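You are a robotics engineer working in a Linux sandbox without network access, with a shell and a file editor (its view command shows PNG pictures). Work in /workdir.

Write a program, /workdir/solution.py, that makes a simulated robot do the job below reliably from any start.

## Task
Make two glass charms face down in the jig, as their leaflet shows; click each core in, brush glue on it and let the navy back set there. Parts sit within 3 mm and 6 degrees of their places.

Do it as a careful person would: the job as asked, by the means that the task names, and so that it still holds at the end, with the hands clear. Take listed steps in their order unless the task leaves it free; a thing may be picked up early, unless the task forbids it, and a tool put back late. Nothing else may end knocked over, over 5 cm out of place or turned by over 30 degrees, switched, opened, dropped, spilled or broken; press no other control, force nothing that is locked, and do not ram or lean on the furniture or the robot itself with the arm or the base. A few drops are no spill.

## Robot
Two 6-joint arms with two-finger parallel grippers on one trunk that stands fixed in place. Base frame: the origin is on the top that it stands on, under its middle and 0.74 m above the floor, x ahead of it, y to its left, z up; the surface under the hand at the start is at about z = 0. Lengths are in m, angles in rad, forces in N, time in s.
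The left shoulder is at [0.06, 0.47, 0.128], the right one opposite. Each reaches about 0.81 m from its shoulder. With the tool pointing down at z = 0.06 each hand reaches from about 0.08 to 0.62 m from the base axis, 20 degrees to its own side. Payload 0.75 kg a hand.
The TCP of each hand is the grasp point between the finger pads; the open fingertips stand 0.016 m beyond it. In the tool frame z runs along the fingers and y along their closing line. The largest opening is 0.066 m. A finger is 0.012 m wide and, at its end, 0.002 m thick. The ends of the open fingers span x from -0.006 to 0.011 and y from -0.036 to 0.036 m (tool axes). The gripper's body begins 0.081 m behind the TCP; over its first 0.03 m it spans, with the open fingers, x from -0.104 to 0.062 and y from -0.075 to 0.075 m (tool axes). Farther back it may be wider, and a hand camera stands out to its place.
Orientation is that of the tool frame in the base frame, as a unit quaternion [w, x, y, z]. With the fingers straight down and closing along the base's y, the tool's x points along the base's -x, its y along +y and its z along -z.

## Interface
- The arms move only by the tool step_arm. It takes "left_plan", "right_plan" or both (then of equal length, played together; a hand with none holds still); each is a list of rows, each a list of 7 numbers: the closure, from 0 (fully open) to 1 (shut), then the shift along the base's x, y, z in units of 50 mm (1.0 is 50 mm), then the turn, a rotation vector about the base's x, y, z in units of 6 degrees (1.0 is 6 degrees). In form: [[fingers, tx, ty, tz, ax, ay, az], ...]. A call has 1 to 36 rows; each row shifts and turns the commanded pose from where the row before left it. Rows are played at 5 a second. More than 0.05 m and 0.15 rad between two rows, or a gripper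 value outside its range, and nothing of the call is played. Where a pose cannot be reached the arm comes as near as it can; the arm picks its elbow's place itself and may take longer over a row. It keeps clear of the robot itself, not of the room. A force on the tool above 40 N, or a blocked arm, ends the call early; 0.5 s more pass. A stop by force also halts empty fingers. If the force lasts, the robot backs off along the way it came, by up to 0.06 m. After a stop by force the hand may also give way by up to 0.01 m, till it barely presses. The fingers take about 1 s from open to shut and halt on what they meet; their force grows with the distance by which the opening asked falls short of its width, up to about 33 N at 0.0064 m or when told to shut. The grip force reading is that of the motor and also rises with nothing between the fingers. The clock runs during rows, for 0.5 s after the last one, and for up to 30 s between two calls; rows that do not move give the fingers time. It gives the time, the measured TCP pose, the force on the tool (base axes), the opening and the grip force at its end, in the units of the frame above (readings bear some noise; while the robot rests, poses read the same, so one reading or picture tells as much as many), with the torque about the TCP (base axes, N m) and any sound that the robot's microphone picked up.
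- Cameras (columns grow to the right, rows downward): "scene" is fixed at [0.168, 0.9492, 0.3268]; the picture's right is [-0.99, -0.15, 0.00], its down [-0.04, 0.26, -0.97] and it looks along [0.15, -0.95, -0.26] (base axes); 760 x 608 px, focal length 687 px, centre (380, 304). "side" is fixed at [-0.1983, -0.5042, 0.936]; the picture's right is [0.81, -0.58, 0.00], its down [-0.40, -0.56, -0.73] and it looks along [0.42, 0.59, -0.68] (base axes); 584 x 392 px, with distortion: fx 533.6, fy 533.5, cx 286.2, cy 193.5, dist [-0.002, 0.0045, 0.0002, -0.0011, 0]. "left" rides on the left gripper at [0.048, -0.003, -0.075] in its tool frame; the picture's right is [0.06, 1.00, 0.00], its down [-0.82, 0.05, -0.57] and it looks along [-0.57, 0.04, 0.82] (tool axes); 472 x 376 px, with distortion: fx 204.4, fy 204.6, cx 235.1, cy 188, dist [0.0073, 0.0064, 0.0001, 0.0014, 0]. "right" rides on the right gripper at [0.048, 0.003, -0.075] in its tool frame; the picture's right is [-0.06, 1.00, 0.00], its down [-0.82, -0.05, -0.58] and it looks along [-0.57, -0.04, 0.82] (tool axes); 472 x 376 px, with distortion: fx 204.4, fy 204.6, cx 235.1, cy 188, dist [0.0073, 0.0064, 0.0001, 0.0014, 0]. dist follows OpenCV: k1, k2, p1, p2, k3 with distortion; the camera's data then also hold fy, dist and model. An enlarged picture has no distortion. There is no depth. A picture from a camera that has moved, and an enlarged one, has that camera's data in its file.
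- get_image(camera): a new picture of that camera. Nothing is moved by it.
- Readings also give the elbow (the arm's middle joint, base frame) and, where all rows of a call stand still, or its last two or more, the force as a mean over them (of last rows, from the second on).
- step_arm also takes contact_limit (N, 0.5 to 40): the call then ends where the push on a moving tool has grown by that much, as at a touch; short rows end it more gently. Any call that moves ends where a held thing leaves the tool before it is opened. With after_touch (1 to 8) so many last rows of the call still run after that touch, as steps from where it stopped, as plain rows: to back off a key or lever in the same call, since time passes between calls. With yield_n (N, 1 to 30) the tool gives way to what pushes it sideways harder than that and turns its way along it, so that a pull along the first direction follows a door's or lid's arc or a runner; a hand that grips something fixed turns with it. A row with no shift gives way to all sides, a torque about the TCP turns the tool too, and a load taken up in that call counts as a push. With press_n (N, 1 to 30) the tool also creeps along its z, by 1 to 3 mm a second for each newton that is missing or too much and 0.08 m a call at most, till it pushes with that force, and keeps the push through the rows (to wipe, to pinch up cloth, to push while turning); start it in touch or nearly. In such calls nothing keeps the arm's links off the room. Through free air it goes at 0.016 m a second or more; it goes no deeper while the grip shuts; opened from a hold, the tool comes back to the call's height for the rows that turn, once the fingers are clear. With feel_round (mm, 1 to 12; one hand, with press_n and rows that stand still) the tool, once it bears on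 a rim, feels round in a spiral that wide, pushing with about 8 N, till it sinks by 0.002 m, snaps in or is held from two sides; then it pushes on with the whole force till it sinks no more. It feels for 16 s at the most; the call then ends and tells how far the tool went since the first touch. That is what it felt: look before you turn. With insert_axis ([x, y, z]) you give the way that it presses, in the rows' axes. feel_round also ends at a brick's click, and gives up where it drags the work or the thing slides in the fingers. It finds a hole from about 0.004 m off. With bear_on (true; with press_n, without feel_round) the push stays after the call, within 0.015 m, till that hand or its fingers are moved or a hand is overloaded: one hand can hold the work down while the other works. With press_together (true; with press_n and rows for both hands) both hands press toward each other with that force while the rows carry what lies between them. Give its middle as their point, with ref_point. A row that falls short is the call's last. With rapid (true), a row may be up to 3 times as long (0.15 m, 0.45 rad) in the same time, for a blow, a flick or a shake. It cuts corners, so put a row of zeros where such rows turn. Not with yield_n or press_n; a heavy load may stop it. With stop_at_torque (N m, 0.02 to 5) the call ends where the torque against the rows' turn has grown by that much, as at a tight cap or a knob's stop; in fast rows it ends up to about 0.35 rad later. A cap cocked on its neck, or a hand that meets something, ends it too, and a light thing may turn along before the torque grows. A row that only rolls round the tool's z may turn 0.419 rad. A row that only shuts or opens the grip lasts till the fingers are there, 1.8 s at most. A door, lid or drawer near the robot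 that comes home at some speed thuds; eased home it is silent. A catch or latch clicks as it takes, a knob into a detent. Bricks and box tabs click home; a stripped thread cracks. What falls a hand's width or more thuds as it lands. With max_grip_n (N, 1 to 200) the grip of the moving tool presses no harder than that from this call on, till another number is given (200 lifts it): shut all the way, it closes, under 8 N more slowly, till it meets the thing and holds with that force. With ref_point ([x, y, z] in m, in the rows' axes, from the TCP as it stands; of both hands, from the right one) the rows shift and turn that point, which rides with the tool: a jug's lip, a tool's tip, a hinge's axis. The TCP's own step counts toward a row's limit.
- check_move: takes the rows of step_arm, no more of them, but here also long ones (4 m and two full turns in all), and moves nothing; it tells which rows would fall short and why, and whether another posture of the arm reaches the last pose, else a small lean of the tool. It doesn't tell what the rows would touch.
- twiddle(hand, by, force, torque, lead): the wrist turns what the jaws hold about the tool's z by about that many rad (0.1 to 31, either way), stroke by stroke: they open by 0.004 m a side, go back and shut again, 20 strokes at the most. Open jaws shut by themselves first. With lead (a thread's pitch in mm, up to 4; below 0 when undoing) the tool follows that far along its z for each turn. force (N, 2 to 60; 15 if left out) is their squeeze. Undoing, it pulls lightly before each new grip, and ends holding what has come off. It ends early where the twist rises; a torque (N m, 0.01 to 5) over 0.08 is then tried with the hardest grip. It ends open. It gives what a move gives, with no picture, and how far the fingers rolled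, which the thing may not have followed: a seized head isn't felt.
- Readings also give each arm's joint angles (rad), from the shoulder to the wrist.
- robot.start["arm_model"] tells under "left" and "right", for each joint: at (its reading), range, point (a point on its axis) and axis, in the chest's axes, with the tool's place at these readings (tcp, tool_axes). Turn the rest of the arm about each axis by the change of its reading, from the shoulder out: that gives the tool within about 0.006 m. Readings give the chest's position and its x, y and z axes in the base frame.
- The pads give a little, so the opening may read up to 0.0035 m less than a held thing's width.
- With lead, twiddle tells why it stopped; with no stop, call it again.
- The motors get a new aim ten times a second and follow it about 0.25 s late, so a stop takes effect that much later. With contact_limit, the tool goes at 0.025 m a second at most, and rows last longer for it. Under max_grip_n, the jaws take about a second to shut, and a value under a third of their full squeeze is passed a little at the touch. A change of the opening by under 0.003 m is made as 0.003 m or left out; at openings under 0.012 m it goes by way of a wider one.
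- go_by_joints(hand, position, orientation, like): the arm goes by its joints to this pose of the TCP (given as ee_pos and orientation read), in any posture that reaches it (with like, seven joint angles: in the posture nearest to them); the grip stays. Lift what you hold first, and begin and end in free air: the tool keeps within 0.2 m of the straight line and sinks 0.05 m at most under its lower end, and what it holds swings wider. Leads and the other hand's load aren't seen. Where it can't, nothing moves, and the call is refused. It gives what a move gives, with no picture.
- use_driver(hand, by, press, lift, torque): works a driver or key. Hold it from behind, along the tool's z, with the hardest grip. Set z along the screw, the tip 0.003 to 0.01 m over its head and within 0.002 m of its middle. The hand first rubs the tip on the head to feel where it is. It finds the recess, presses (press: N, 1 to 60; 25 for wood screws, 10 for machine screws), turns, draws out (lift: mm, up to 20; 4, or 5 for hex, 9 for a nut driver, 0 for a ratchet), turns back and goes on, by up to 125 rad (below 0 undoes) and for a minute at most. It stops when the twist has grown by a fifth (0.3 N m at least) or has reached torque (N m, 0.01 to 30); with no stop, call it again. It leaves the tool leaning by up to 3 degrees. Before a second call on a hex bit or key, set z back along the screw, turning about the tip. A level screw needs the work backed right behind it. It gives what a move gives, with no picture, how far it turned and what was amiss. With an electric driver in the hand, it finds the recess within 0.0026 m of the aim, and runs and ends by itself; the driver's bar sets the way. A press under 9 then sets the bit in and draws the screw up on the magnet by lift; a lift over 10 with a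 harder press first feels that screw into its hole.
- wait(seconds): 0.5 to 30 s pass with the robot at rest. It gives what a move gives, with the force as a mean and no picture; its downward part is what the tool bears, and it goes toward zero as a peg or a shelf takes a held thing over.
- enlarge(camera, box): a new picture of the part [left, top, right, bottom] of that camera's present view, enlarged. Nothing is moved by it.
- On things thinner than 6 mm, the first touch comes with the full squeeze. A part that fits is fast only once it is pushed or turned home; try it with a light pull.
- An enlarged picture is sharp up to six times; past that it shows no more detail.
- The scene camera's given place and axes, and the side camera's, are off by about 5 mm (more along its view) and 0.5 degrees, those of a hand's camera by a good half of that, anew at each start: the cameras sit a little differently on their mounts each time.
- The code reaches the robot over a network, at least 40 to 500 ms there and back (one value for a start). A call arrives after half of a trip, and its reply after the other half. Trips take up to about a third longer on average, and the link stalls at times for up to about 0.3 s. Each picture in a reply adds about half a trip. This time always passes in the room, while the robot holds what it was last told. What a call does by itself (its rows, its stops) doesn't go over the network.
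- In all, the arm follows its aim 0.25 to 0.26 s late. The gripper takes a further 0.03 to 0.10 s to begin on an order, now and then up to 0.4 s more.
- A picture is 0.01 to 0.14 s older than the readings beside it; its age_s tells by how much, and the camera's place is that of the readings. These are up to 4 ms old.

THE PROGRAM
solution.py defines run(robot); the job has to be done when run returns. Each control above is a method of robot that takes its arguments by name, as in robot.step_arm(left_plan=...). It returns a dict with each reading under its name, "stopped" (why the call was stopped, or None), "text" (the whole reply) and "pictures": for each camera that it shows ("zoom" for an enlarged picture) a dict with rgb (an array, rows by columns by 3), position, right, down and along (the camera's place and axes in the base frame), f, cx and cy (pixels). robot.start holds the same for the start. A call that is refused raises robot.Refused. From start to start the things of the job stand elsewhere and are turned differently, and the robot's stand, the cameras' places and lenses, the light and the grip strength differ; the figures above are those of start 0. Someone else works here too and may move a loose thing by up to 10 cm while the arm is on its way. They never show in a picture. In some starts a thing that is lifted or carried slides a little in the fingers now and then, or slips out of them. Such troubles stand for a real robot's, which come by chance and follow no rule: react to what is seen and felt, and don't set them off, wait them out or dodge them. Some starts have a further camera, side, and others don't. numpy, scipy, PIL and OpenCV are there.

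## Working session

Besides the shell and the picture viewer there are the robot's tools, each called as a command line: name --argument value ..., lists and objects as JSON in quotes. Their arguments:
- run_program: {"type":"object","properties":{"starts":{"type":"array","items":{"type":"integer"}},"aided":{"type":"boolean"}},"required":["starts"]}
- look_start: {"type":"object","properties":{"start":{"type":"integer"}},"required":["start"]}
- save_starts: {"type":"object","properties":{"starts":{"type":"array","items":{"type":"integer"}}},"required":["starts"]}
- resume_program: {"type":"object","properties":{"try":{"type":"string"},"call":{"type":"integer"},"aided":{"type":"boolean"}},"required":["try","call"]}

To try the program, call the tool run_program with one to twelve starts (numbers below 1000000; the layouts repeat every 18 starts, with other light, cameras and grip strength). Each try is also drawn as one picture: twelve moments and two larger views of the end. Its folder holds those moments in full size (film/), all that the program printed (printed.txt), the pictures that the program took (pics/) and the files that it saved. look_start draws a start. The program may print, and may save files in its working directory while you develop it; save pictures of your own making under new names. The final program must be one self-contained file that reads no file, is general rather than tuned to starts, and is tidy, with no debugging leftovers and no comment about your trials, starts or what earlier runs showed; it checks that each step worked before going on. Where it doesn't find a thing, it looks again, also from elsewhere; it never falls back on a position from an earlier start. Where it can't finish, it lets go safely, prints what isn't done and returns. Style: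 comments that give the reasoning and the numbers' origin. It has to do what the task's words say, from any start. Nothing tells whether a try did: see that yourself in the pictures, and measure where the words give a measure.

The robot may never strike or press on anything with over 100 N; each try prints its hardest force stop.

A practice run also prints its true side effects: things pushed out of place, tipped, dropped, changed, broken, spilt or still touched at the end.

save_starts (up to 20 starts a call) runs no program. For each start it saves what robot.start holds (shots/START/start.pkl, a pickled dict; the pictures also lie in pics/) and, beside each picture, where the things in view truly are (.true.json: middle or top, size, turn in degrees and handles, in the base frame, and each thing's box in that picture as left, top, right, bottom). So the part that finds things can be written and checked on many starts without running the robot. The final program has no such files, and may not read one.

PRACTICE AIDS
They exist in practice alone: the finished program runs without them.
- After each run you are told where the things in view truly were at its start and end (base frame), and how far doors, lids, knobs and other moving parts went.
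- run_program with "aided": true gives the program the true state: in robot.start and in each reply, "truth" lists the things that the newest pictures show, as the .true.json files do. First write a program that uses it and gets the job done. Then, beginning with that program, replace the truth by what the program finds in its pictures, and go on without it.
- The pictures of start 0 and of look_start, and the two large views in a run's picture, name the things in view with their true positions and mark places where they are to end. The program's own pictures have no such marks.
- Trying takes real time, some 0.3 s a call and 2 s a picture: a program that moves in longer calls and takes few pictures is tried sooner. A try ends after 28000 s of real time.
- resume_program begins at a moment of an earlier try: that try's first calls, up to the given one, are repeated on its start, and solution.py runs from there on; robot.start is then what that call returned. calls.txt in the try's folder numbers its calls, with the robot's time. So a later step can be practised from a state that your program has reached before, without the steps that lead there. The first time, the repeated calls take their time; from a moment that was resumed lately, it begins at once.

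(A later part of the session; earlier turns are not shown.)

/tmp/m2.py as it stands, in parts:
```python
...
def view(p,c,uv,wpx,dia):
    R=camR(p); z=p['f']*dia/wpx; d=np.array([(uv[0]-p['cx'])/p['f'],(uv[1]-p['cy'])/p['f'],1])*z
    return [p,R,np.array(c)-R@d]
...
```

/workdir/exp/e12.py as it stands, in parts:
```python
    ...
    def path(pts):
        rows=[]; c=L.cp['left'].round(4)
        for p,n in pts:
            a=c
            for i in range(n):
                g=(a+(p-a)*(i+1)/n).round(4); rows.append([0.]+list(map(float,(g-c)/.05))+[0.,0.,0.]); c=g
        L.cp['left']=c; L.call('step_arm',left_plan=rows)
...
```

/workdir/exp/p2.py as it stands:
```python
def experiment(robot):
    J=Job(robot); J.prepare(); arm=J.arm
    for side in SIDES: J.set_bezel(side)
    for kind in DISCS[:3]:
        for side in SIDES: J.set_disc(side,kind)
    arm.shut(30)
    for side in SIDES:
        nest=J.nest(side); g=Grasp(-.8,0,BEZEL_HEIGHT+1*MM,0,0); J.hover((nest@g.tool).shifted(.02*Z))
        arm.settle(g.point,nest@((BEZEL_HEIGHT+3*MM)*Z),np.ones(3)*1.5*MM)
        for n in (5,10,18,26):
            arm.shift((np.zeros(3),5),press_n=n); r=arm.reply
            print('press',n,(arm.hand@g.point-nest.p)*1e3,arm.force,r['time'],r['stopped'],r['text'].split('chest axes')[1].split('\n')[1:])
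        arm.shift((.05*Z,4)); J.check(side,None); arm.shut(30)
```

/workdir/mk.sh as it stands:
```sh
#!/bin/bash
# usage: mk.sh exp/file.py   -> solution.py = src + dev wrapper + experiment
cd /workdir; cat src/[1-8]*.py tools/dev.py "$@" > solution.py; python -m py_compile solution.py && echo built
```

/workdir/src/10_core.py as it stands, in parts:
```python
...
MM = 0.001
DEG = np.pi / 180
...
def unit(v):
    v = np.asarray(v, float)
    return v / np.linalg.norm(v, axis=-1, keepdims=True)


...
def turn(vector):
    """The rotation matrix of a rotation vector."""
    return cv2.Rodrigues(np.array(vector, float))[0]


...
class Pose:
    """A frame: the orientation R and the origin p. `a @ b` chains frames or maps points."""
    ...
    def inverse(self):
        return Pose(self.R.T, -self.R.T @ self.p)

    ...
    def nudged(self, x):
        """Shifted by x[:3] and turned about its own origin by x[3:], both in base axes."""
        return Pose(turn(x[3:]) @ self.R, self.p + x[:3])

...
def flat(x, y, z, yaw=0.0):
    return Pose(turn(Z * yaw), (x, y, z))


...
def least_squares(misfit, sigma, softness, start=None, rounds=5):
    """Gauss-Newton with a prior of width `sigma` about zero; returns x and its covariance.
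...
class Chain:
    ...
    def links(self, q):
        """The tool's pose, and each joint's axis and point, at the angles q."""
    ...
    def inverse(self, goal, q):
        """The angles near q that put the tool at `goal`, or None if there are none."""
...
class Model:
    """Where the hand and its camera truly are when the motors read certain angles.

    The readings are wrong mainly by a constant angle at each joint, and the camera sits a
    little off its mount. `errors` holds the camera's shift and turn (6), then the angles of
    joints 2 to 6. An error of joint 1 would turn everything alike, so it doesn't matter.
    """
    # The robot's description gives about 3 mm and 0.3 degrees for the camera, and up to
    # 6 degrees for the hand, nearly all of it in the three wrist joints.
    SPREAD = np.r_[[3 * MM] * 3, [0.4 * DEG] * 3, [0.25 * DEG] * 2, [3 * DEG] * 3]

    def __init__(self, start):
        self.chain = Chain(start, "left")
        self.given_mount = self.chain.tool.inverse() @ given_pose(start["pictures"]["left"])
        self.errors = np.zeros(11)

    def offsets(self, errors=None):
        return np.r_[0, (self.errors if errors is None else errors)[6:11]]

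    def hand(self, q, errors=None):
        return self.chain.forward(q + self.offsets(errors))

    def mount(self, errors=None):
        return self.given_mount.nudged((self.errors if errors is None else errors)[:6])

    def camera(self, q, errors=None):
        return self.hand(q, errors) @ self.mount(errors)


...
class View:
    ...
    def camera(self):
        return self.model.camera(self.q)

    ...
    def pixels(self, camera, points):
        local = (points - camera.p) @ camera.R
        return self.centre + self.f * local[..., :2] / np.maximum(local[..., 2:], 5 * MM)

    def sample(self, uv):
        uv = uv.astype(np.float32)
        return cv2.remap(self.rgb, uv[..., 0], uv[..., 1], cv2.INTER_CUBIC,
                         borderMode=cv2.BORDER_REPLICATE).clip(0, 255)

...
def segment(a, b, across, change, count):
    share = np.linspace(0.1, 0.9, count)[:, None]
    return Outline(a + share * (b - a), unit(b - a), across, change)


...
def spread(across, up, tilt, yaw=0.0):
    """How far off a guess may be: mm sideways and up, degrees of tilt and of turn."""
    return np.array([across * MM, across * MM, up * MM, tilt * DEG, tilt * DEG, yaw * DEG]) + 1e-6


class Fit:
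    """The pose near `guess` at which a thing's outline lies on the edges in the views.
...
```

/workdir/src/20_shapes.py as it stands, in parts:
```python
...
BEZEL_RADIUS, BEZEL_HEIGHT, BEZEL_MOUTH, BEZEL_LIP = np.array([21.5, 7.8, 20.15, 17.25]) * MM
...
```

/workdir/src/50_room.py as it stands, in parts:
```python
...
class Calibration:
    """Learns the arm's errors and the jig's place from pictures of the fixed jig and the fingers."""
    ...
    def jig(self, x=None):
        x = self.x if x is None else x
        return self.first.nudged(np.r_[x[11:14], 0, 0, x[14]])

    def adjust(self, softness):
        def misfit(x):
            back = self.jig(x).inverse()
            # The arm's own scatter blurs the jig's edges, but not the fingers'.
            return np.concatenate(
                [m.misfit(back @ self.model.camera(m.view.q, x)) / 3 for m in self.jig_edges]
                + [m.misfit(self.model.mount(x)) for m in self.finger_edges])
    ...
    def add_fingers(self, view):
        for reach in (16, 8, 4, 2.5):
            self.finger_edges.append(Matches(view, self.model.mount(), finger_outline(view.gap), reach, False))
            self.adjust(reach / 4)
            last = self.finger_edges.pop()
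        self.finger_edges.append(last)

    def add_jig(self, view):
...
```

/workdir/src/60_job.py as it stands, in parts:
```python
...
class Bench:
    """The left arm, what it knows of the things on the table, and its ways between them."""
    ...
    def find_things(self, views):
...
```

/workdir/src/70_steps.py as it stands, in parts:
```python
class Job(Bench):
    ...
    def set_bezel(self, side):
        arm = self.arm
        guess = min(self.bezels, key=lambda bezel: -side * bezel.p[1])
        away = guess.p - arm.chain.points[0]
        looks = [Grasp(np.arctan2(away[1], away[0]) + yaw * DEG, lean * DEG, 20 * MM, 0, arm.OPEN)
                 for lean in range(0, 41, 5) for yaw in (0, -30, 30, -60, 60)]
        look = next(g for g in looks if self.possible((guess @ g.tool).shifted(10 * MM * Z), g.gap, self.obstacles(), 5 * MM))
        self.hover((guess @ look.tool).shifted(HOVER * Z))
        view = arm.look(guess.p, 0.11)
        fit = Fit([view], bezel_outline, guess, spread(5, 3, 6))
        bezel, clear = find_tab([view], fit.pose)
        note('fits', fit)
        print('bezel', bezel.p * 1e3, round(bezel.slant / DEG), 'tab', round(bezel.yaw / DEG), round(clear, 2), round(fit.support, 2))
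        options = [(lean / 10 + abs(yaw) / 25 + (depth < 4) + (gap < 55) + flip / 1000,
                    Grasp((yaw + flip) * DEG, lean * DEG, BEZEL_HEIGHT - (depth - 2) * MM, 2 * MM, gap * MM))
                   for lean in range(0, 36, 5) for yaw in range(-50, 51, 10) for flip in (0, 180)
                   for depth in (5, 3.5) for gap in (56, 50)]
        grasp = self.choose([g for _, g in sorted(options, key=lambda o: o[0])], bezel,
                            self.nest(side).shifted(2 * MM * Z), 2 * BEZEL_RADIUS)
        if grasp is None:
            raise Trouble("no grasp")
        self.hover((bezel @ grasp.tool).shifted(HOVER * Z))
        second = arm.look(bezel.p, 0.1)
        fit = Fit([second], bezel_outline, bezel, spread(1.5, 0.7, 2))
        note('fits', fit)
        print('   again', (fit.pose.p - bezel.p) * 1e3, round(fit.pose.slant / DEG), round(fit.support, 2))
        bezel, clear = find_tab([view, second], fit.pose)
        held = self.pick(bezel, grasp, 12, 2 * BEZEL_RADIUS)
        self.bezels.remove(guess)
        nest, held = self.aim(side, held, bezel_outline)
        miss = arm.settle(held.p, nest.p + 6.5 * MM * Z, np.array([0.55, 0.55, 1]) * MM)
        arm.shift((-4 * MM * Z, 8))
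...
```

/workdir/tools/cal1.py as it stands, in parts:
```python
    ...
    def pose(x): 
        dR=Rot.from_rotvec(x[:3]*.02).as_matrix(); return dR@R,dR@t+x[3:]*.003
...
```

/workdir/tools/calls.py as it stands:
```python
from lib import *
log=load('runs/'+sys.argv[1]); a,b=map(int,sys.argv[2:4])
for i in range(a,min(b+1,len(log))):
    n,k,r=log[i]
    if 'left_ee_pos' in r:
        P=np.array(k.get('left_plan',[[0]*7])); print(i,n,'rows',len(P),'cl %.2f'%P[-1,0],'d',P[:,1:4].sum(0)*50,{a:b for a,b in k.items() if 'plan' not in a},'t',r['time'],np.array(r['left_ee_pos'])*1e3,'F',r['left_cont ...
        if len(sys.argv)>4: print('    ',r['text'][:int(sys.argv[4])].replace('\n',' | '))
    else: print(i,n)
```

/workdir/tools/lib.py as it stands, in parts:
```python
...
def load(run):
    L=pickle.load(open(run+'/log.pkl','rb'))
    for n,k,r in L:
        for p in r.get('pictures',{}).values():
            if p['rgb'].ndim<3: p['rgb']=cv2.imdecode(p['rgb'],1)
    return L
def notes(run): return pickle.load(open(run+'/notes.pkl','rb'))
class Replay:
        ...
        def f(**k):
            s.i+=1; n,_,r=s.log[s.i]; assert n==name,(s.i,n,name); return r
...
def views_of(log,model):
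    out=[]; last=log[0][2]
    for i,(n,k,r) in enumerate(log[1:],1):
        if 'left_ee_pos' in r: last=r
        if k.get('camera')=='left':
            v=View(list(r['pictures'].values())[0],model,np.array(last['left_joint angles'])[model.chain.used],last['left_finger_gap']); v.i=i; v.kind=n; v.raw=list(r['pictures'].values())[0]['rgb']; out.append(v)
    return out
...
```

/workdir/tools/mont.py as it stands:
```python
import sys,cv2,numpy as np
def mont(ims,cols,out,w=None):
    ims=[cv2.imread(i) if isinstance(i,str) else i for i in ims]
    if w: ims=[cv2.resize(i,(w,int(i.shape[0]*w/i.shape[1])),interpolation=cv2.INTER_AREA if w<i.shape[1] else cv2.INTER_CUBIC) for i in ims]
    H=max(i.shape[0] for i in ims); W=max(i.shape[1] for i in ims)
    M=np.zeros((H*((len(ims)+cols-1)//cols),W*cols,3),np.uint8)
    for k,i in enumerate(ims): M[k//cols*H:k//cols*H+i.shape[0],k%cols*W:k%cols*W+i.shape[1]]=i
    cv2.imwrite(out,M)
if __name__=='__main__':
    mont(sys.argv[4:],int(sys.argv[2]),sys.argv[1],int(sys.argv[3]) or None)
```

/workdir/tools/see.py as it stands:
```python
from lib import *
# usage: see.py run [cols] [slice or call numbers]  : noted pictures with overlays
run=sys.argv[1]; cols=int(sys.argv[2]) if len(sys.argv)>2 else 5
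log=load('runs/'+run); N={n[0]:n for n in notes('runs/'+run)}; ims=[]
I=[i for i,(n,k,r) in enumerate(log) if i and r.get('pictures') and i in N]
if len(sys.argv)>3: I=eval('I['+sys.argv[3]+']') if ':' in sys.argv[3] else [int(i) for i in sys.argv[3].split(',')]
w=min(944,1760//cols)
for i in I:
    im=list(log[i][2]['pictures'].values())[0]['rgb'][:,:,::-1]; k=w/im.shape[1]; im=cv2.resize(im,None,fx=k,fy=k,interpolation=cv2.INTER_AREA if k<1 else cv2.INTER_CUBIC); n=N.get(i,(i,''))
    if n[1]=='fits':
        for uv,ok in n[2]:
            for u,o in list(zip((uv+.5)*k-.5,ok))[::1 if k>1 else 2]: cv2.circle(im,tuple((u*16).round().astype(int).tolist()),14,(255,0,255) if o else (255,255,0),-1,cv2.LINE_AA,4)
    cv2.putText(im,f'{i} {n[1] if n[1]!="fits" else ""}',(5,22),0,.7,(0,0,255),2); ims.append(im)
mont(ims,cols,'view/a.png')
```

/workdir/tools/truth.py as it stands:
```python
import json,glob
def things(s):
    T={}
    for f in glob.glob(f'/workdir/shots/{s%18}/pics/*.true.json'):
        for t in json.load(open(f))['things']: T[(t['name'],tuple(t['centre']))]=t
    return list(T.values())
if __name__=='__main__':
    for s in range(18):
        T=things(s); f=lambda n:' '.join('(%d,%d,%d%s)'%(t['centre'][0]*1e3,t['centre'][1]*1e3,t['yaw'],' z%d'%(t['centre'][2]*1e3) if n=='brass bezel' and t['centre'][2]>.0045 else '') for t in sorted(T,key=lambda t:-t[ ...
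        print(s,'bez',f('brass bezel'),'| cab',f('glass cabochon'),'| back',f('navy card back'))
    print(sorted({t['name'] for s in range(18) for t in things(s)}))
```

View /workdir/view/a.png

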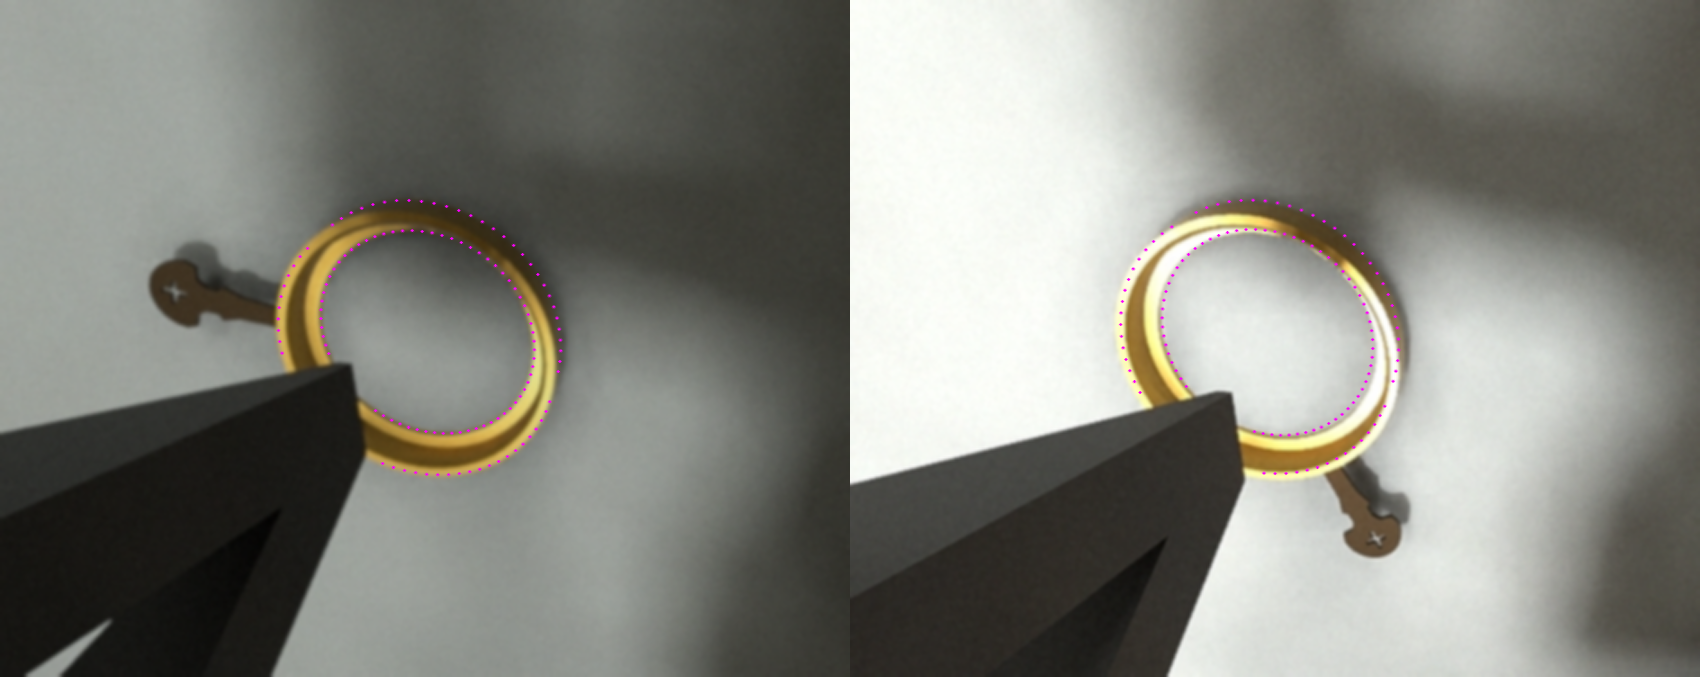

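```bash
cd /workdir && sed -i 's/\[0.25 \* DEG\] \* 2/[0.4 * DEG] * 2/' src/10_core.py && sed -i 's/fit = Fit(\[view\], bezel_outline, guess, spread(5, 3, 6))/fit = Fit([view], bezel_outline, guess, spread(5, 0.7, 0.5))/; s/Fit(\[second\], bezel_outline, bezel, spread(1.5, 0.7, 2))/Fit([second], bezel_outline, bezel, spread(1.5, 0.7, 0.5))/' src/70_steps.py && ./mk.sh exp/p2.py
```

```text
built
```

run_program --starts '[10,15]' --aided true

```text
start 10: the program ran to its end; ended at 85 s after 42 calls; force stops 0; side effects: none; picture: runs/018_start10/film.png
truly, at the start (base frame, m): brass bezel middle [0.408, 0.092, 0.004], turned -137.0 degrees; glass cabochon middle [0.212, 0.45, 0.018], turned -88.0 degrees; picture disc middle [0.294, 0.383, 0.019], turned -88.0 degrees; navy card back middle [0.366, 0.385, 0.019], turned -88.0 degrees; brass bezel middle [0.144, 0.102, 0.004], turned 92.0 degrees; glass cabochon middle [0.25, -0.08, 0.018], turned -90.0 degrees; picture disc middle [0.33, -0.01, 0.019], turned -90.0 degrees; navy card back middle [0.402, -0.01, 0.019], turned -90.0 degrees; inked core middle [0.292, 0.453, 0.02], turned -88.0 degrees; inked core middle [0.33, -0.08, 0.02], turned -90.0 degrees; album page middle [0.375, -0.463, 0.017], turned -90.0 degrees; album page middle [0.375, -0.551, 0.017], turned -90.0 degrees; album front cover middle [0.375, -0.375, 0.018], turned -90.0 degrees; album leaflet middle [0.559, -0.375, 0.133], turned -90.0 degrees; page board middle [0.375, -0.375, 0.008], turned -90.0 degrees; nut board middle [0.245, -0.525, 0.004], turned -90.0 degrees
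truly, at the end (base frame, m): brass bezel middle [0.408, 0.092, 0.004], turned -137.0 degrees; glass cabochon middle [0.212, 0.45, 0.018], turned -88.0 degrees; picture disc middle [0.294, 0.383, 0.019], turned -88.0 degrees; navy card back middle [0.366, 0.385, 0.019], turned -88.0 degrees; brass bezel middle [0.144, 0.102, 0.004], turned 92.0 degrees; glass cabochon middle [0.25, -0.08, 0.018], turned -90.0 degrees; picture disc middle [0.33, -0.01, 0.019], turned -90.0 degrees; navy card back middle [0.402, -0.01, 0.019], turned -90.0 degrees; inked core middle [0.292, 0.453, 0.02], turned -88.0 degrees; inked core middle [0.33, -0.08, 0.02], turned -90.0 degrees; album page middle [0.375, -0.463, 0.017], turned -90.0 degrees; album page middle [0.375, -0.551, 0.017], turned -90.0 degrees; album front cover middle [0.375, -0.375, 0.018], turned -90.0 degrees; album leaflet middle [0.559, -0.375, 0.133], turned -90.0 degrees; page board middle [0.375, -0.375, 0.008], turned -90.0 degrees; right layer board middle [0.325, -0.045, 0.022], turned -90.0 degrees
cal [ -1.28   1.64   0.43   2.13  -1.3   -0.64 -12.39   0.84  31.18  27.35 -16.25 -16.48 -11.05   2.39  -5.55]
bezel [393.5  94.5   0. ] 0.730973
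bezel [144.5 100.5   0. ] 0.5152567
bezel [144.92 100.52  -0.42] 1 tab -178 0.51 0.74
Traceback (most recent call last):
  File "solution.py", line 1144, in run
    try: experiment(rec)
         ~~~~~~~~~~^^^^^
  File "solution.py", line 1159, in experiment
    for side in SIDES: J.set_bezel(side)
                       ~~~~~~~~~~~^^^^^^
  File "solution.py", line 1072, in set_bezel
    raise Trouble("no grasp")
<run_path>.Trouble: no grasp

start 15: the program ran to its end; ended at 236 s after 103 calls; force stops 0; side effects: none; picture: runs/018_start15/film.png
truly, at the start (base frame, m): brass bezel middle [0.417, 0.176, 0.004], turned 149.0 degrees; glass cabochon middle [0.22, 0.432, 0.018], turned -110.0 degrees; picture disc middle [0.27, 0.339, 0.019], turned -110.0 degrees; navy card back middle [0.338, 0.314, 0.019], turned -110.0 degrees; brass bezel middle [0.148, 0.194, 0.004], turned -136.0 degrees; glass cabochon middle [0.228, -0.063, 0.018], turned -100.0 degrees; picture disc middle [0.319, -0.008, 0.019], turned -100.0 degrees; navy card back middle [0.39, -0.02, 0.019], turned -100.0 degrees; inked core middle [0.295, 0.404, 0.02], turned -110.0 degrees; inked core middle [0.307, -0.077, 0.02], turned -100.0 degrees; album page middle [0.375, -0.463, 0.017], turned -90.0 degrees; album page middle [0.375, -0.551, 0.017], turned -90.0 degrees; album front cover middle [0.375, -0.375, 0.018], turned -90.0 degrees; album leaflet middle [0.559, -0.375, 0.133], turned -90.0 degrees; page board middle [0.375, -0.375, 0.008], turned -90.0 degrees; nut board middle [0.245, -0.525, 0.004], turned -90.0 degrees
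truly, at the end (base frame, m): brass bezel middle [0.294, 0.119, 0.024], turned -91.0 degrees; glass cabochon middle [0.22, 0.432, 0.018], turned -110.0 degrees; picture disc middle [0.27, 0.339, 0.019], turned -110.0 degrees; navy card back middle [0.338, 0.314, 0.019], turned -110.0 degrees; brass bezel middle [0.295, 0.2, 0.024], turned -92.0 degrees; glass cabochon middle [0.228, -0.063, 0.018], turned -100.0 degrees; picture disc middle [0.319, -0.008, 0.019], turned -100.0 degrees; navy card back middle [0.39, -0.02, 0.019], turned -100.0 degrees; inked core middle [0.295, 0.404, 0.02], turned -110.0 degrees; inked core middle [0.307, -0.077, 0.02], turned -100.0 degrees; left layer board middle [0.278, 0.373, 0.009], turned -110.0 degrees; sample charm middle [0.364, 0.379, 0.014], turned -110.0 degrees; album page middle [0.375, -0.463, 0.017], turned -90.0 degrees; album page middle [0.375, -0.551, 0.017], turned -90.0 degrees; album front cover middle [0.375, -0.375, 0.018], turned -90.0 degrees; album leaflet middle [0.559, -0.375, 0.133], turned -90.0 degrees
cal [  3.1    0.14  -1.48  -3.23  -3.78  -3.63   8.57  -1.71 -61.94  -1.68  32.96  16.92  15.23  -0.4   13.87]
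bezel [428.  193.5   0. ] 0.73032683
bezel [147.5 205.5   0. ] 0.6990529
bezel [147.66 205.13  -0.88] 1 tab -44 0.48 0.69
   again [-0.27  0.17  0.45] 1 0.87
   pick miss [ 0.16  0.55 -0.39] gap 0.0423
   rose [ 1.31 -1.33 36.62] [ 0.   26.6  14.9   0.    8.05  0.  ]
   jig [-0.47  0.38  0.08] 0.91 held moved [ 0.46 -0.09 -1.19] [ 0.16  1.21 -0.  ] 0.8
   miss [ 0.13 -0.36 -0.5 ] down [ 0.34 -0.31  2.58] [ 1.3 -1.4  5.3]
   after: bezel [ 0.47 -0.02  0.  ] 0.71 tab -1 0.51
   TRUE bra(295,200 y-92 t0 z28)
bezel [428.04 194.06  -1.75] 0 tab -121 0.57 0.85
   again [-0.02 -0.9  -0.91] 0 0.65
   pick miss [ 0.21 -0.43  0.13] gap 0.0425
   rose [ 1.01 -0.67 34.07] [ 0.   29.94 13.76  0.    8.37  0.  ]
   jig [-0.04  0.49 -0.1 ] 0.81 held moved [ 0.67  0.14 -2.15] [ 0.32  3.66 -0.  ] 0.76
   miss [ 0.19 -0.71  0.26] down [-0.25 -0.7   3.02] [ 2.3 -1.9  4.7]
   after: bezel [ 0.14 -0.79  0.  ] 0.69 tab 0 0.51
   TRUE bra(294,119 y-91 t0 z28)
glass 1 [-1.26 -0.14  0.62] 1.0 yaw -45 lean 0
   pick miss [ -1.39  -4.6  -12.22] gap 0.0
Traceback (most recent call last):
  File "solution.py", line 1144, in run
    try: experiment(rec)
         ~~~~~~~~~~^^^^^
  File "solution.py", line 1161, in experiment
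    for side in SIDES: J.set_disc(side,kind)
                       ~~~~~~~~~~^^^^^^^^^^^
  File "solution.py", line 1118, in set_disc
    held = self.pick(fit.pose, grasp, 4, 2 * DISC_RADIUS)
  File "solution.py", line 1021, in pick
    raise Dropped("the fingers didn't close on it")
<run_path>.Dropped: the fingers didn't close on it
```

```bash
cd /workdir && python tools/calls.py 018_start15 90 103 | cut -c1-220; python - <<'E'
import sys; sys.path.insert(0,'tools')
from lib import *
log=load('runs/018_start15')
for i in(93,96,98,101): print(log[i][2].get('left_joint angles'),log[i][2]['text'].split('chest axes')[-1].split('\n')[1:])
E
```

```text
90 enlarge
91 step_arm rows 12 cl 0.00 d [-65.4 303.1  -1.4] {} t 211.6 [224.  418.5  95.9] F [7.5, -3.2, 1.0] 0.066 0.1  
92 step_arm rows 1 cl 0.00 d [ -3.5   5.9 -16.2] {} t 212.6 [218.1 425.9  80.4] F [8.3, -0.8, 1.8] 0.066 0.0  
93 step_arm rows 17 cl 0.00 d [  2.6  -1.6 -10.7] {} t 216.9 [221.6 425.9  70.7] F [-0.3, 1.7, 6.4] 0.066 0.1  
94 enlarge
95 step_arm rows 1 cl 0.21 d [0. 0. 0.] {} t 219.1 [221.  425.4  69.6] F [-1.8, 1.7, 4.1] 0.0517 0.0  
96 step_arm rows 17 cl 0.21 d [ -1.6  -0.8 -34.2] {} t 220.8 [221.2 429.3  48.6] F [0.4, 1.7, 6.5] 0.0517 0.0  
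97 step_arm rows 17 cl 0.21 d [ -1.3  -4.1 -13.2] {} t 222.4 [220.8 429.5  48.2] F [1.4, 2.2, 5.9] 0.0517 0.0  
98 step_arm rows 17 cl 0.21 d [-0.5 -2.6 -7.7] {} t 224.3 [221.1 428.6  48. ] F [1.4, 2.2, 6.6] 0.0517 0.0  
99 step_arm rows 17 cl 0.21 d [-0.8 -2.  -7.6] {} t 226.1 [220.4 429.9  49.3] F [-0.1, 1.7, 6.7] 0.0517 0.1  
100 step_arm rows 17 cl 0.21 d [-0.3 -2.8 -8.4] {} t 228.0 [221.3 429.9  47.9] F [1.5, 1.3, 5.4] 0.0517 0.0  
101 step_arm rows 17 cl 0.21 d [-0.8 -2.8 -7.5] {} t 229.9 [221.  429.5  47.8] F [-0.1, 1.2, 6.5] 0.0517 0.1  
102 step_arm rows 17 cl 0.21 d [-0.7 -2.5 -7.5] {} t 231.7 [221.3 429.9  47.6] F [1.4, 0.9, 6.8] 0.0517 0.1  
103 step_arm rows 1 cl 1.00 d [0. 0. 0.] {'max_grip_n': 4} t 235.8 [220.5 429.4  45.6] F [-2.5, -0.7, -0.1] 0.0 0.1  
[0.199, -0.518, 0.0, 2.606, 0.066, 1.04, -0.96] []
[0.182, -0.461, 0.0, 2.655, 0.068, 0.937, -0.986] []
[0.185, -0.463, 0.0, 2.66, 0.068, 0.93, -0.981] []
[0.182, -0.463, 0.0, 2.66, 0.066, 0.93, -0.984] []
```

```bash
cd /workdir && cat > tools/t9.py <<'E'
from lib import *
cases=[('018_start10',[42],(.1449,.1005)),('018_start15',[42,46],(.1476,.2052)),('018_start15',[68,72],(.428,.1936)),('016_start9',[37],(.214,.1897)),('016_start13',[39],(.1345,.1274))]
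ims=[]
for run,I,g in cases:
    log=load('runs/'+run); N=notes('runs/'+run); M=Model(log[0][2]); c=N[0]; M.errors=c[1][:11]; D={v.i:v for v in views_of(log,M)}
    if I[0] not in D: print(list(D)); continue
    for i in I:
        v=D[i]; f=Fit([v],bezel_outline,flat(*g,c[3][2]),spread(3,0,0)); m=f.matches[0]; r=-m.misfit(f.pose.inverse()@v.camera)*np.linalg.norm(v.camera.p-f.pose.p)/v.f*1e3
        rad=np.hypot(*m.points[:,:2].T).round(4); z=m.points[:,2].round(4)
        print(run,i,f.pose.p*1e3,round(f.support,2),{(float(a),float(b)):float(np.median(r[(rad==a)&(z==b)&m.found]).round(2)) for a,b in set(zip(rad,z))})
        # polar picture at the top plane
        a=np.arange(0,360,1.)*DEG; rr=np.arange(14,25,.06)*MM; P=np.stack([np.cos(a)[None]*rr[:,None],np.sin(a)[None]*rr[:,None],0*a[None]+0*rr[:,None]+BEZEL_HEIGHT],-1)
        v.rgb=v.raw.astype(np.float32); im=v.sample(v.pixels(v.camera,f.pose@P)).astype(np.uint8)[:,:,::-1].copy()
        for R_ in(20.15,21.5): im[int((R_-14)/.06),::6]=(255,0,255)
        ims.append(cv2.resize(im,None,fx=2,fy=1.5))
mont(ims,2,'view/a.png')
E
python tools/t9.py
```

```text
018_start10 42 [144.35 101.27   2.39] 0.69 {(0.0172, 0.0007): -0.01, (0.0215, 0.0): -0.61, (0.0215, 0.0078): -0.34, (0.0173, 0.0007): 0.06}
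018_start15 42 [147.62 205.1   -0.4 ] 0.69 {(0.0172, 0.0007): -0.28, (0.0215, 0.0): -0.42, (0.0215, 0.0078): 0.05, (0.0173, 0.0007): -0.2}
018_start15 46 [147.37 205.28  -0.4 ] 0.85 {(0.0172, 0.0007): -0.01, (0.0215, 0.0): -0.01, (0.0215, 0.0078): -0.04, (0.0173, 0.0007): -0.02}
[3, 5, 7, 9, 11, 13, 15, 17, 19, 21, 23, 25, 27, 29, 31, 33, 35, 37, 38, 42, 46, 56, 63, 67, 71, 80, 90, 94]
016_start9 37 [213.9  189.74   0.74] 0.92 {(0.0172, 0.0007): -0.03, (0.0215, 0.0): -0.11, (0.0215, 0.0078): -0.14, (0.0173, 0.0007): -0.01}
016_start13 39 [133.8  126.9   -1.14] 0.5 {(0.0172, 0.0007): 0.33, (0.0215, 0.0): -0.22, (0.0215, 0.0078): 0.26, (0.0173, 0.0007): 0.4}
```

View /workdir/view/a.png

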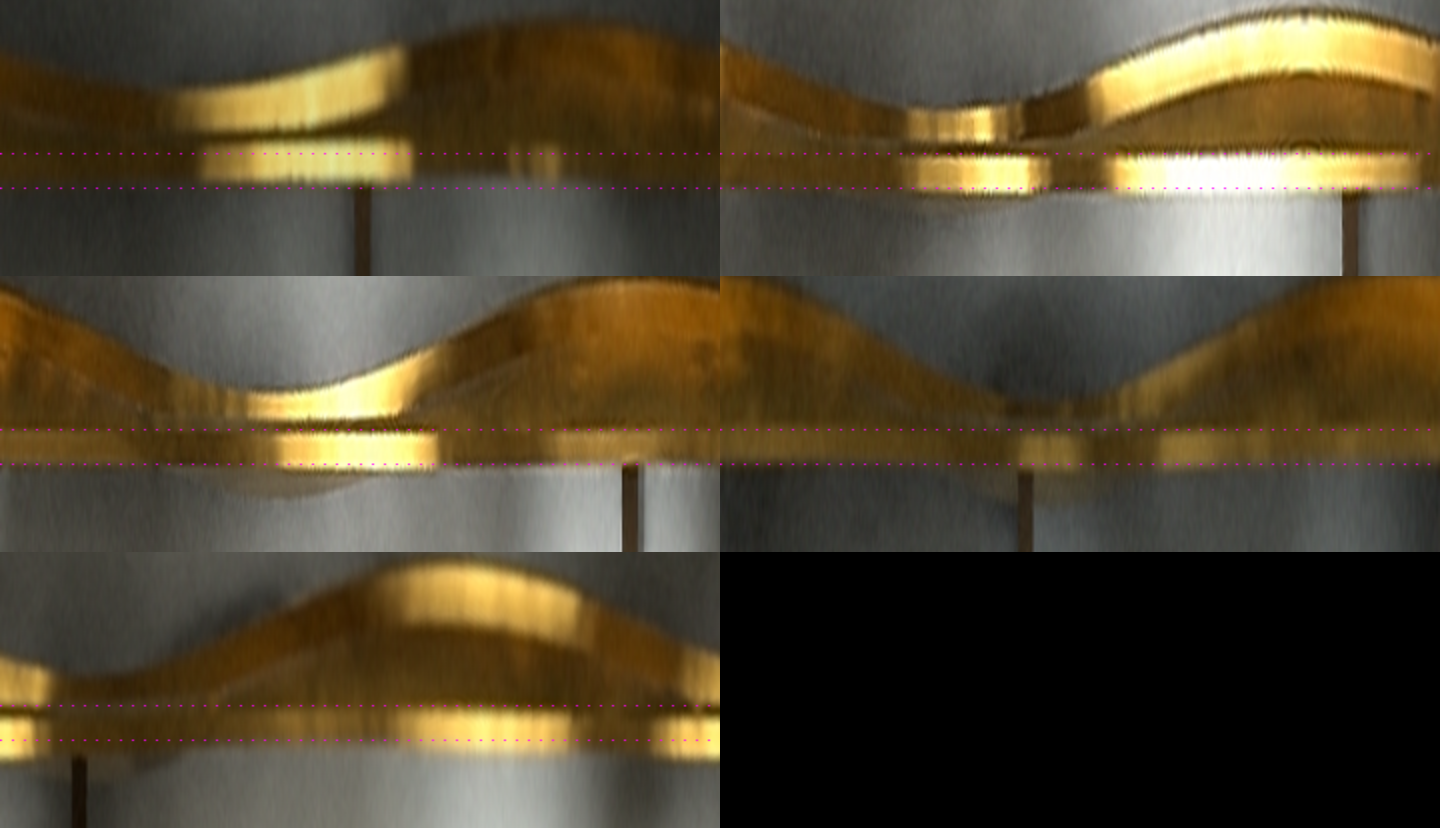

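```bash
cd /workdir && cp view/a.png view/b.png && python tools/see.py 018_start15 4 42,46,56,63,67,71,80,90
```

```text
(no output)
```

```bash
cd /workdir && cat > tools/t10.py <<'E'
from lib import *
from truth import things
def board_outline(eye,hx=102,hy=64.5):
    c=np.array([[1,1,1],[-1,1,1],[-1,-1,1],[1,-1,1]])*[hx,hy,8]*MM
    e=[segment(a,b,np.cross(unit(b-a),Z),[1,.6,.3],20) for a,b in zip(c,np.roll(c,-1,0))]
    return sum(e[1:],e[0])
for run in sys.argv[1:]:
    log=load('runs/'+run); B=Bench(Replay(log)); A=B.arm; M=A.model; V=views_of(log,M); S=V[:6]; n=12 if run>'017' else 10
    C=Calibration(A,S[:2]); [C.add_jig(v) for v in V[6:6+n]]; C.add_fingers(V[6+n]); C.adjust(.4); B.jig=C.jig(); import io,contextlib
    with contextlib.redirect_stdout(io.StringIO()): B.find_things(S)
    obs=[(0,m) for m in C.jig_edges]; G={0:flat(*B.jig.p[:2],0,B.jig.yaw),**{s:flat(*b.p[:2],0,b.yaw) for s,b in B.boards.items()}}
    for v in S:
        for s,o in((0,jig_outline),(1,board_outline),(-1,board_outline)):
            f=Fit([v],o,G[s],spread(2,2,.7,1))
            if f.support>.6 and np.linalg.norm(v.camera.p-G[s].p)<.45: obs.append((s,f.matches[0]))
    T={t['name']:t for t in things(int(run.split('start')[1]))}
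    def grav(q):
        P,ax,pt=M.chain.links(q); Cm=[(pt[1]+pt[2])/2,(pt[2]+pt[3])/2,(pt[3]+pt[4])/2,(pt[4]+pt[5])/2,P.p-P.R[:,2]*.1]; m=[.8,.35,.4,.12,.8]
        return np.array([sum(ax[i]@np.cross(Cm[j]-pt[i],[0,0,-9.81*m[j]]) for j in range(max(i-1,0),5)) for i in range(6)])
    Gq={id(m.view):grav(m.view.q) for s,m in obs}
    def f(x):
        base=Pose(turn([x[20],x[21],0]),[.06,.47,.08+x[22]])@Pose(p=[-.06,-.47,-.08]); P={s:G[s].nudged(np.r_[x[11+3*i:13+3*i],0,0,0,x[13+3*i]]).inverse() for i,s in enumerate((0,1,-1))}; o=[]; cam={}
        for s,m in obs:
            v=m.view
            if id(v) not in cam: cam[id(v)]=base@M.camera(v.q+np.r_[0,x[25:29],0]*Gq[id(v)],x)
            c=P[s]@cam[id(v)]; pts=m.points+(np.sign(m.points)*[x[23],x[24],0]*(np.abs(np.abs(m.points)-[.102,.0645,0])<1e-6) if s else 0)
            o.append((((v.pixels(c,pts)-m.uv)*m.normals).sum(1)-m.shift)*m.found/3)
        return np.concatenate(o+[m.misfit(M.mount(x)) for m in C.finger_edges])
    print(run,[s for s,m in obs[n:]])
    for name,tilt,z,sag in(('none',0,0,0),('z',0,1,0),('tilt',1,0,0),('tilt+z',1,1,0),('sag',0,0,1),('all',1,1,1)):
        sg=np.r_[Model.SPREAD,[.01,.01,.03]*3,[tilt*DEG+1e-9]*2,z*.003+1e-9,.002,.002,[sag*.01+1e-9]*4]; x,_=least_squares(f,sg,2,np.r_[C.x[:11],np.zeros(18)],2); x,_=least_squares(f,sg,.3,x,3); r=f(x)
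        print('  %-7s cost %.0f'%(name,np.log1p((r/.3)**2).sum()),'J',x[6:11]*1e3,'tilt,z',x[20:23]*1e3,'dims',x[23:25]*1e3,'sag',x[25:]*1e3)
E
python tools/t10.py 018_start10 016_start13 > /tmp/a.txt & python tools/t10.py 018_start15 016_start9 > /tmp/b.txt; wait; cat /tmp/a.txt /tmp/b.txt
```

```text
018_start10 [0, -1, 0, -1, 0, 1, 0, 1, 1, 1, -1]
  none    cost 763 J [ -8.59   3.44  31.06  23.27 -23.39] tilt,z [-0.  0. -0.] dims [1.19 0.77] sag [-0.  0.  0.  0.]
  z       cost 659 J [-14.53   1.04  31.25  27.72 -21.65] tilt,z [-0.    0.   -3.12] dims [1.33 0.8 ] sag [ 0. -0.  0. -0.]
  tilt    cost 592 J [ -9.     1.35  30.79  26.03 -22.84] tilt,z [-5.06 11.37 -0.  ] dims [0.89 0.75] sag [-0.  0.  0.  0.]
  tilt+z  cost 579 J [ -9.5    0.41  30.87  27.3  -22.4 ] tilt,z [-5.61  8.05 -1.43] dims [1.   0.75] sag [-0.  0.  0. -0.]
  sag     cost 738 J [ -6.1   -2.8   31.25  23.3  -22.57] tilt,z [-0.  0. -0.] dims [1.2  0.78] sag [-0.31  1.44 -0.21 -0.65]
  all     cost 574 J [ -8.19   0.09  30.73  27.41 -22.25] tilt,z [-6.81  7.22 -1.48] dims [0.95 0.74] sag [-0.    0.08  1.69  0.06]
016_start13 [0, -1, 0, -1, 0, 1, 0, 1, 1, 1]
  none    cost 674 J [  3.76   5.37   3.67 -18.4  -30.39] tilt,z [ 0. -0.  0.] dims [0.62 0.81] sag [ 0. -0.  0.  0.]
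  z       cost 633 J [  7.76   7.37   3.7  -21.97 -32.23] tilt,z [ 0.   -0.    2.22] dims [0.67 0.86] sag [-0.  0. -0.  0.]
  tilt    cost 443 J [  3.88   8.57   4.13 -22.37 -32.06] tilt,z [  6.08 -13.65  -0.  ] dims [0.95 0.87] sag [-0.  0. -0.  0.]
  tilt+z  cost 439 J [  3.93   7.91   4.12 -21.54 -31.71] tilt,z [  5.45 -15.67  -0.88] dims [0.96 0.84] sag [-0.  0. -0.  0.]
  sag     cost 668 J [  2.57   8.85   3.65 -18.17 -31.  ] tilt,z [ 0. -0.  0.] dims [0.59 0.84] sag [ 0.18 -0.89  0.47  1.66]
  all     cost 423 J [ 12.85   4.13   4.04 -22.65 -32.02] tilt,z [  2.71 -17.52  -0.04] dims [0.99 0.85] sag [-0.37  0.43 -1.06  0.92]
018_start15 [0, 1, -1, 0, -1, 0, 1, 0, 1, 1, 1, -1]
  none    cost 527 J [  9.36  -4.12 -61.58   0.2   36.51] tilt,z [ 0. -0.  0.] dims [1.21 1.11] sag [-0.  0.  0.  0.]
  z       cost 527 J [  9.42  -4.1  -61.58   0.15  36.48] tilt,z [ 0.   -0.    0.03] dims [1.21 1.11] sag [-0.  0.  0.  0.]
  tilt    cost 463 J [ -0.    -2.39 -61.16   0.38  36.57] tilt,z [ 8.78  1.13 -0.  ] dims [1.35 1.15] sag [0. 0. 0. 0.]
  tilt+z  cost 461 J [ -0.14  -2.65 -61.14   0.77  36.82] tilt,z [ 8.59  0.19 -0.42] dims [1.37 1.16] sag [0. 0. 0. 0.]
  sag     cost 478 J [  8.25  -5.74 -61.62   1.06  36.41] tilt,z [ 0. -0.  0.] dims [1.11 1.1 ] sag [0.14 0.33 3.69 2.84]
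  all     cost 436 J [ -4.54  -2.2  -61.24   0.8   36.25] tilt,z [ 8.65  0.76 -0.49] dims [1.2  1.11] sag [0.44 0.28 2.24 2.21]
016_start9 [0, 1, -1, 0, 1, -1, 0, 1, 0, 1, 1, 1, -1]
  none    cost 602 J [ -0.35   0.28  -9.7  -26.    18.26] tilt,z [ 0.  0. -0.] dims [1.06 0.77] sag [-0.  0.  0.  0.]
  z       cost 544 J [ -4.46  -2.4   -9.66 -21.78  20.54] tilt,z [ 0.    0.   -2.48] dims [1.06 0.76] sag [-0.  0.  0.  0.]
  tilt    cost 516 J [-10.99  -0.17  -9.64 -23.16  20.37] tilt,z [ 5.75 10.   -0.  ] dims [0.98 0.8 ] sag [-0.  0.  0.  0.]
  tilt+z  cost 508 J [-11.15  -1.14  -9.59 -21.92  20.95] tilt,z [ 5.19  7.45 -1.17] dims [1.02 0.79] sag [-0.  0.  0.  0.]
  sag     cost 521 J [  3.53 -11.79  -9.7  -25.15  19.52] tilt,z [-0.  0. -0.] dims [1.07 0.8 ] sag [-0.45  2.55  1.15 -0.6 ]
  all     cost 493 J [-10.34  -6.81  -9.66 -22.8   20.71] tilt,z [ 4.29  6.93 -0.84] dims [0.91 0.77] sag [ 0.05  1.75  1.59 -0.51]
```

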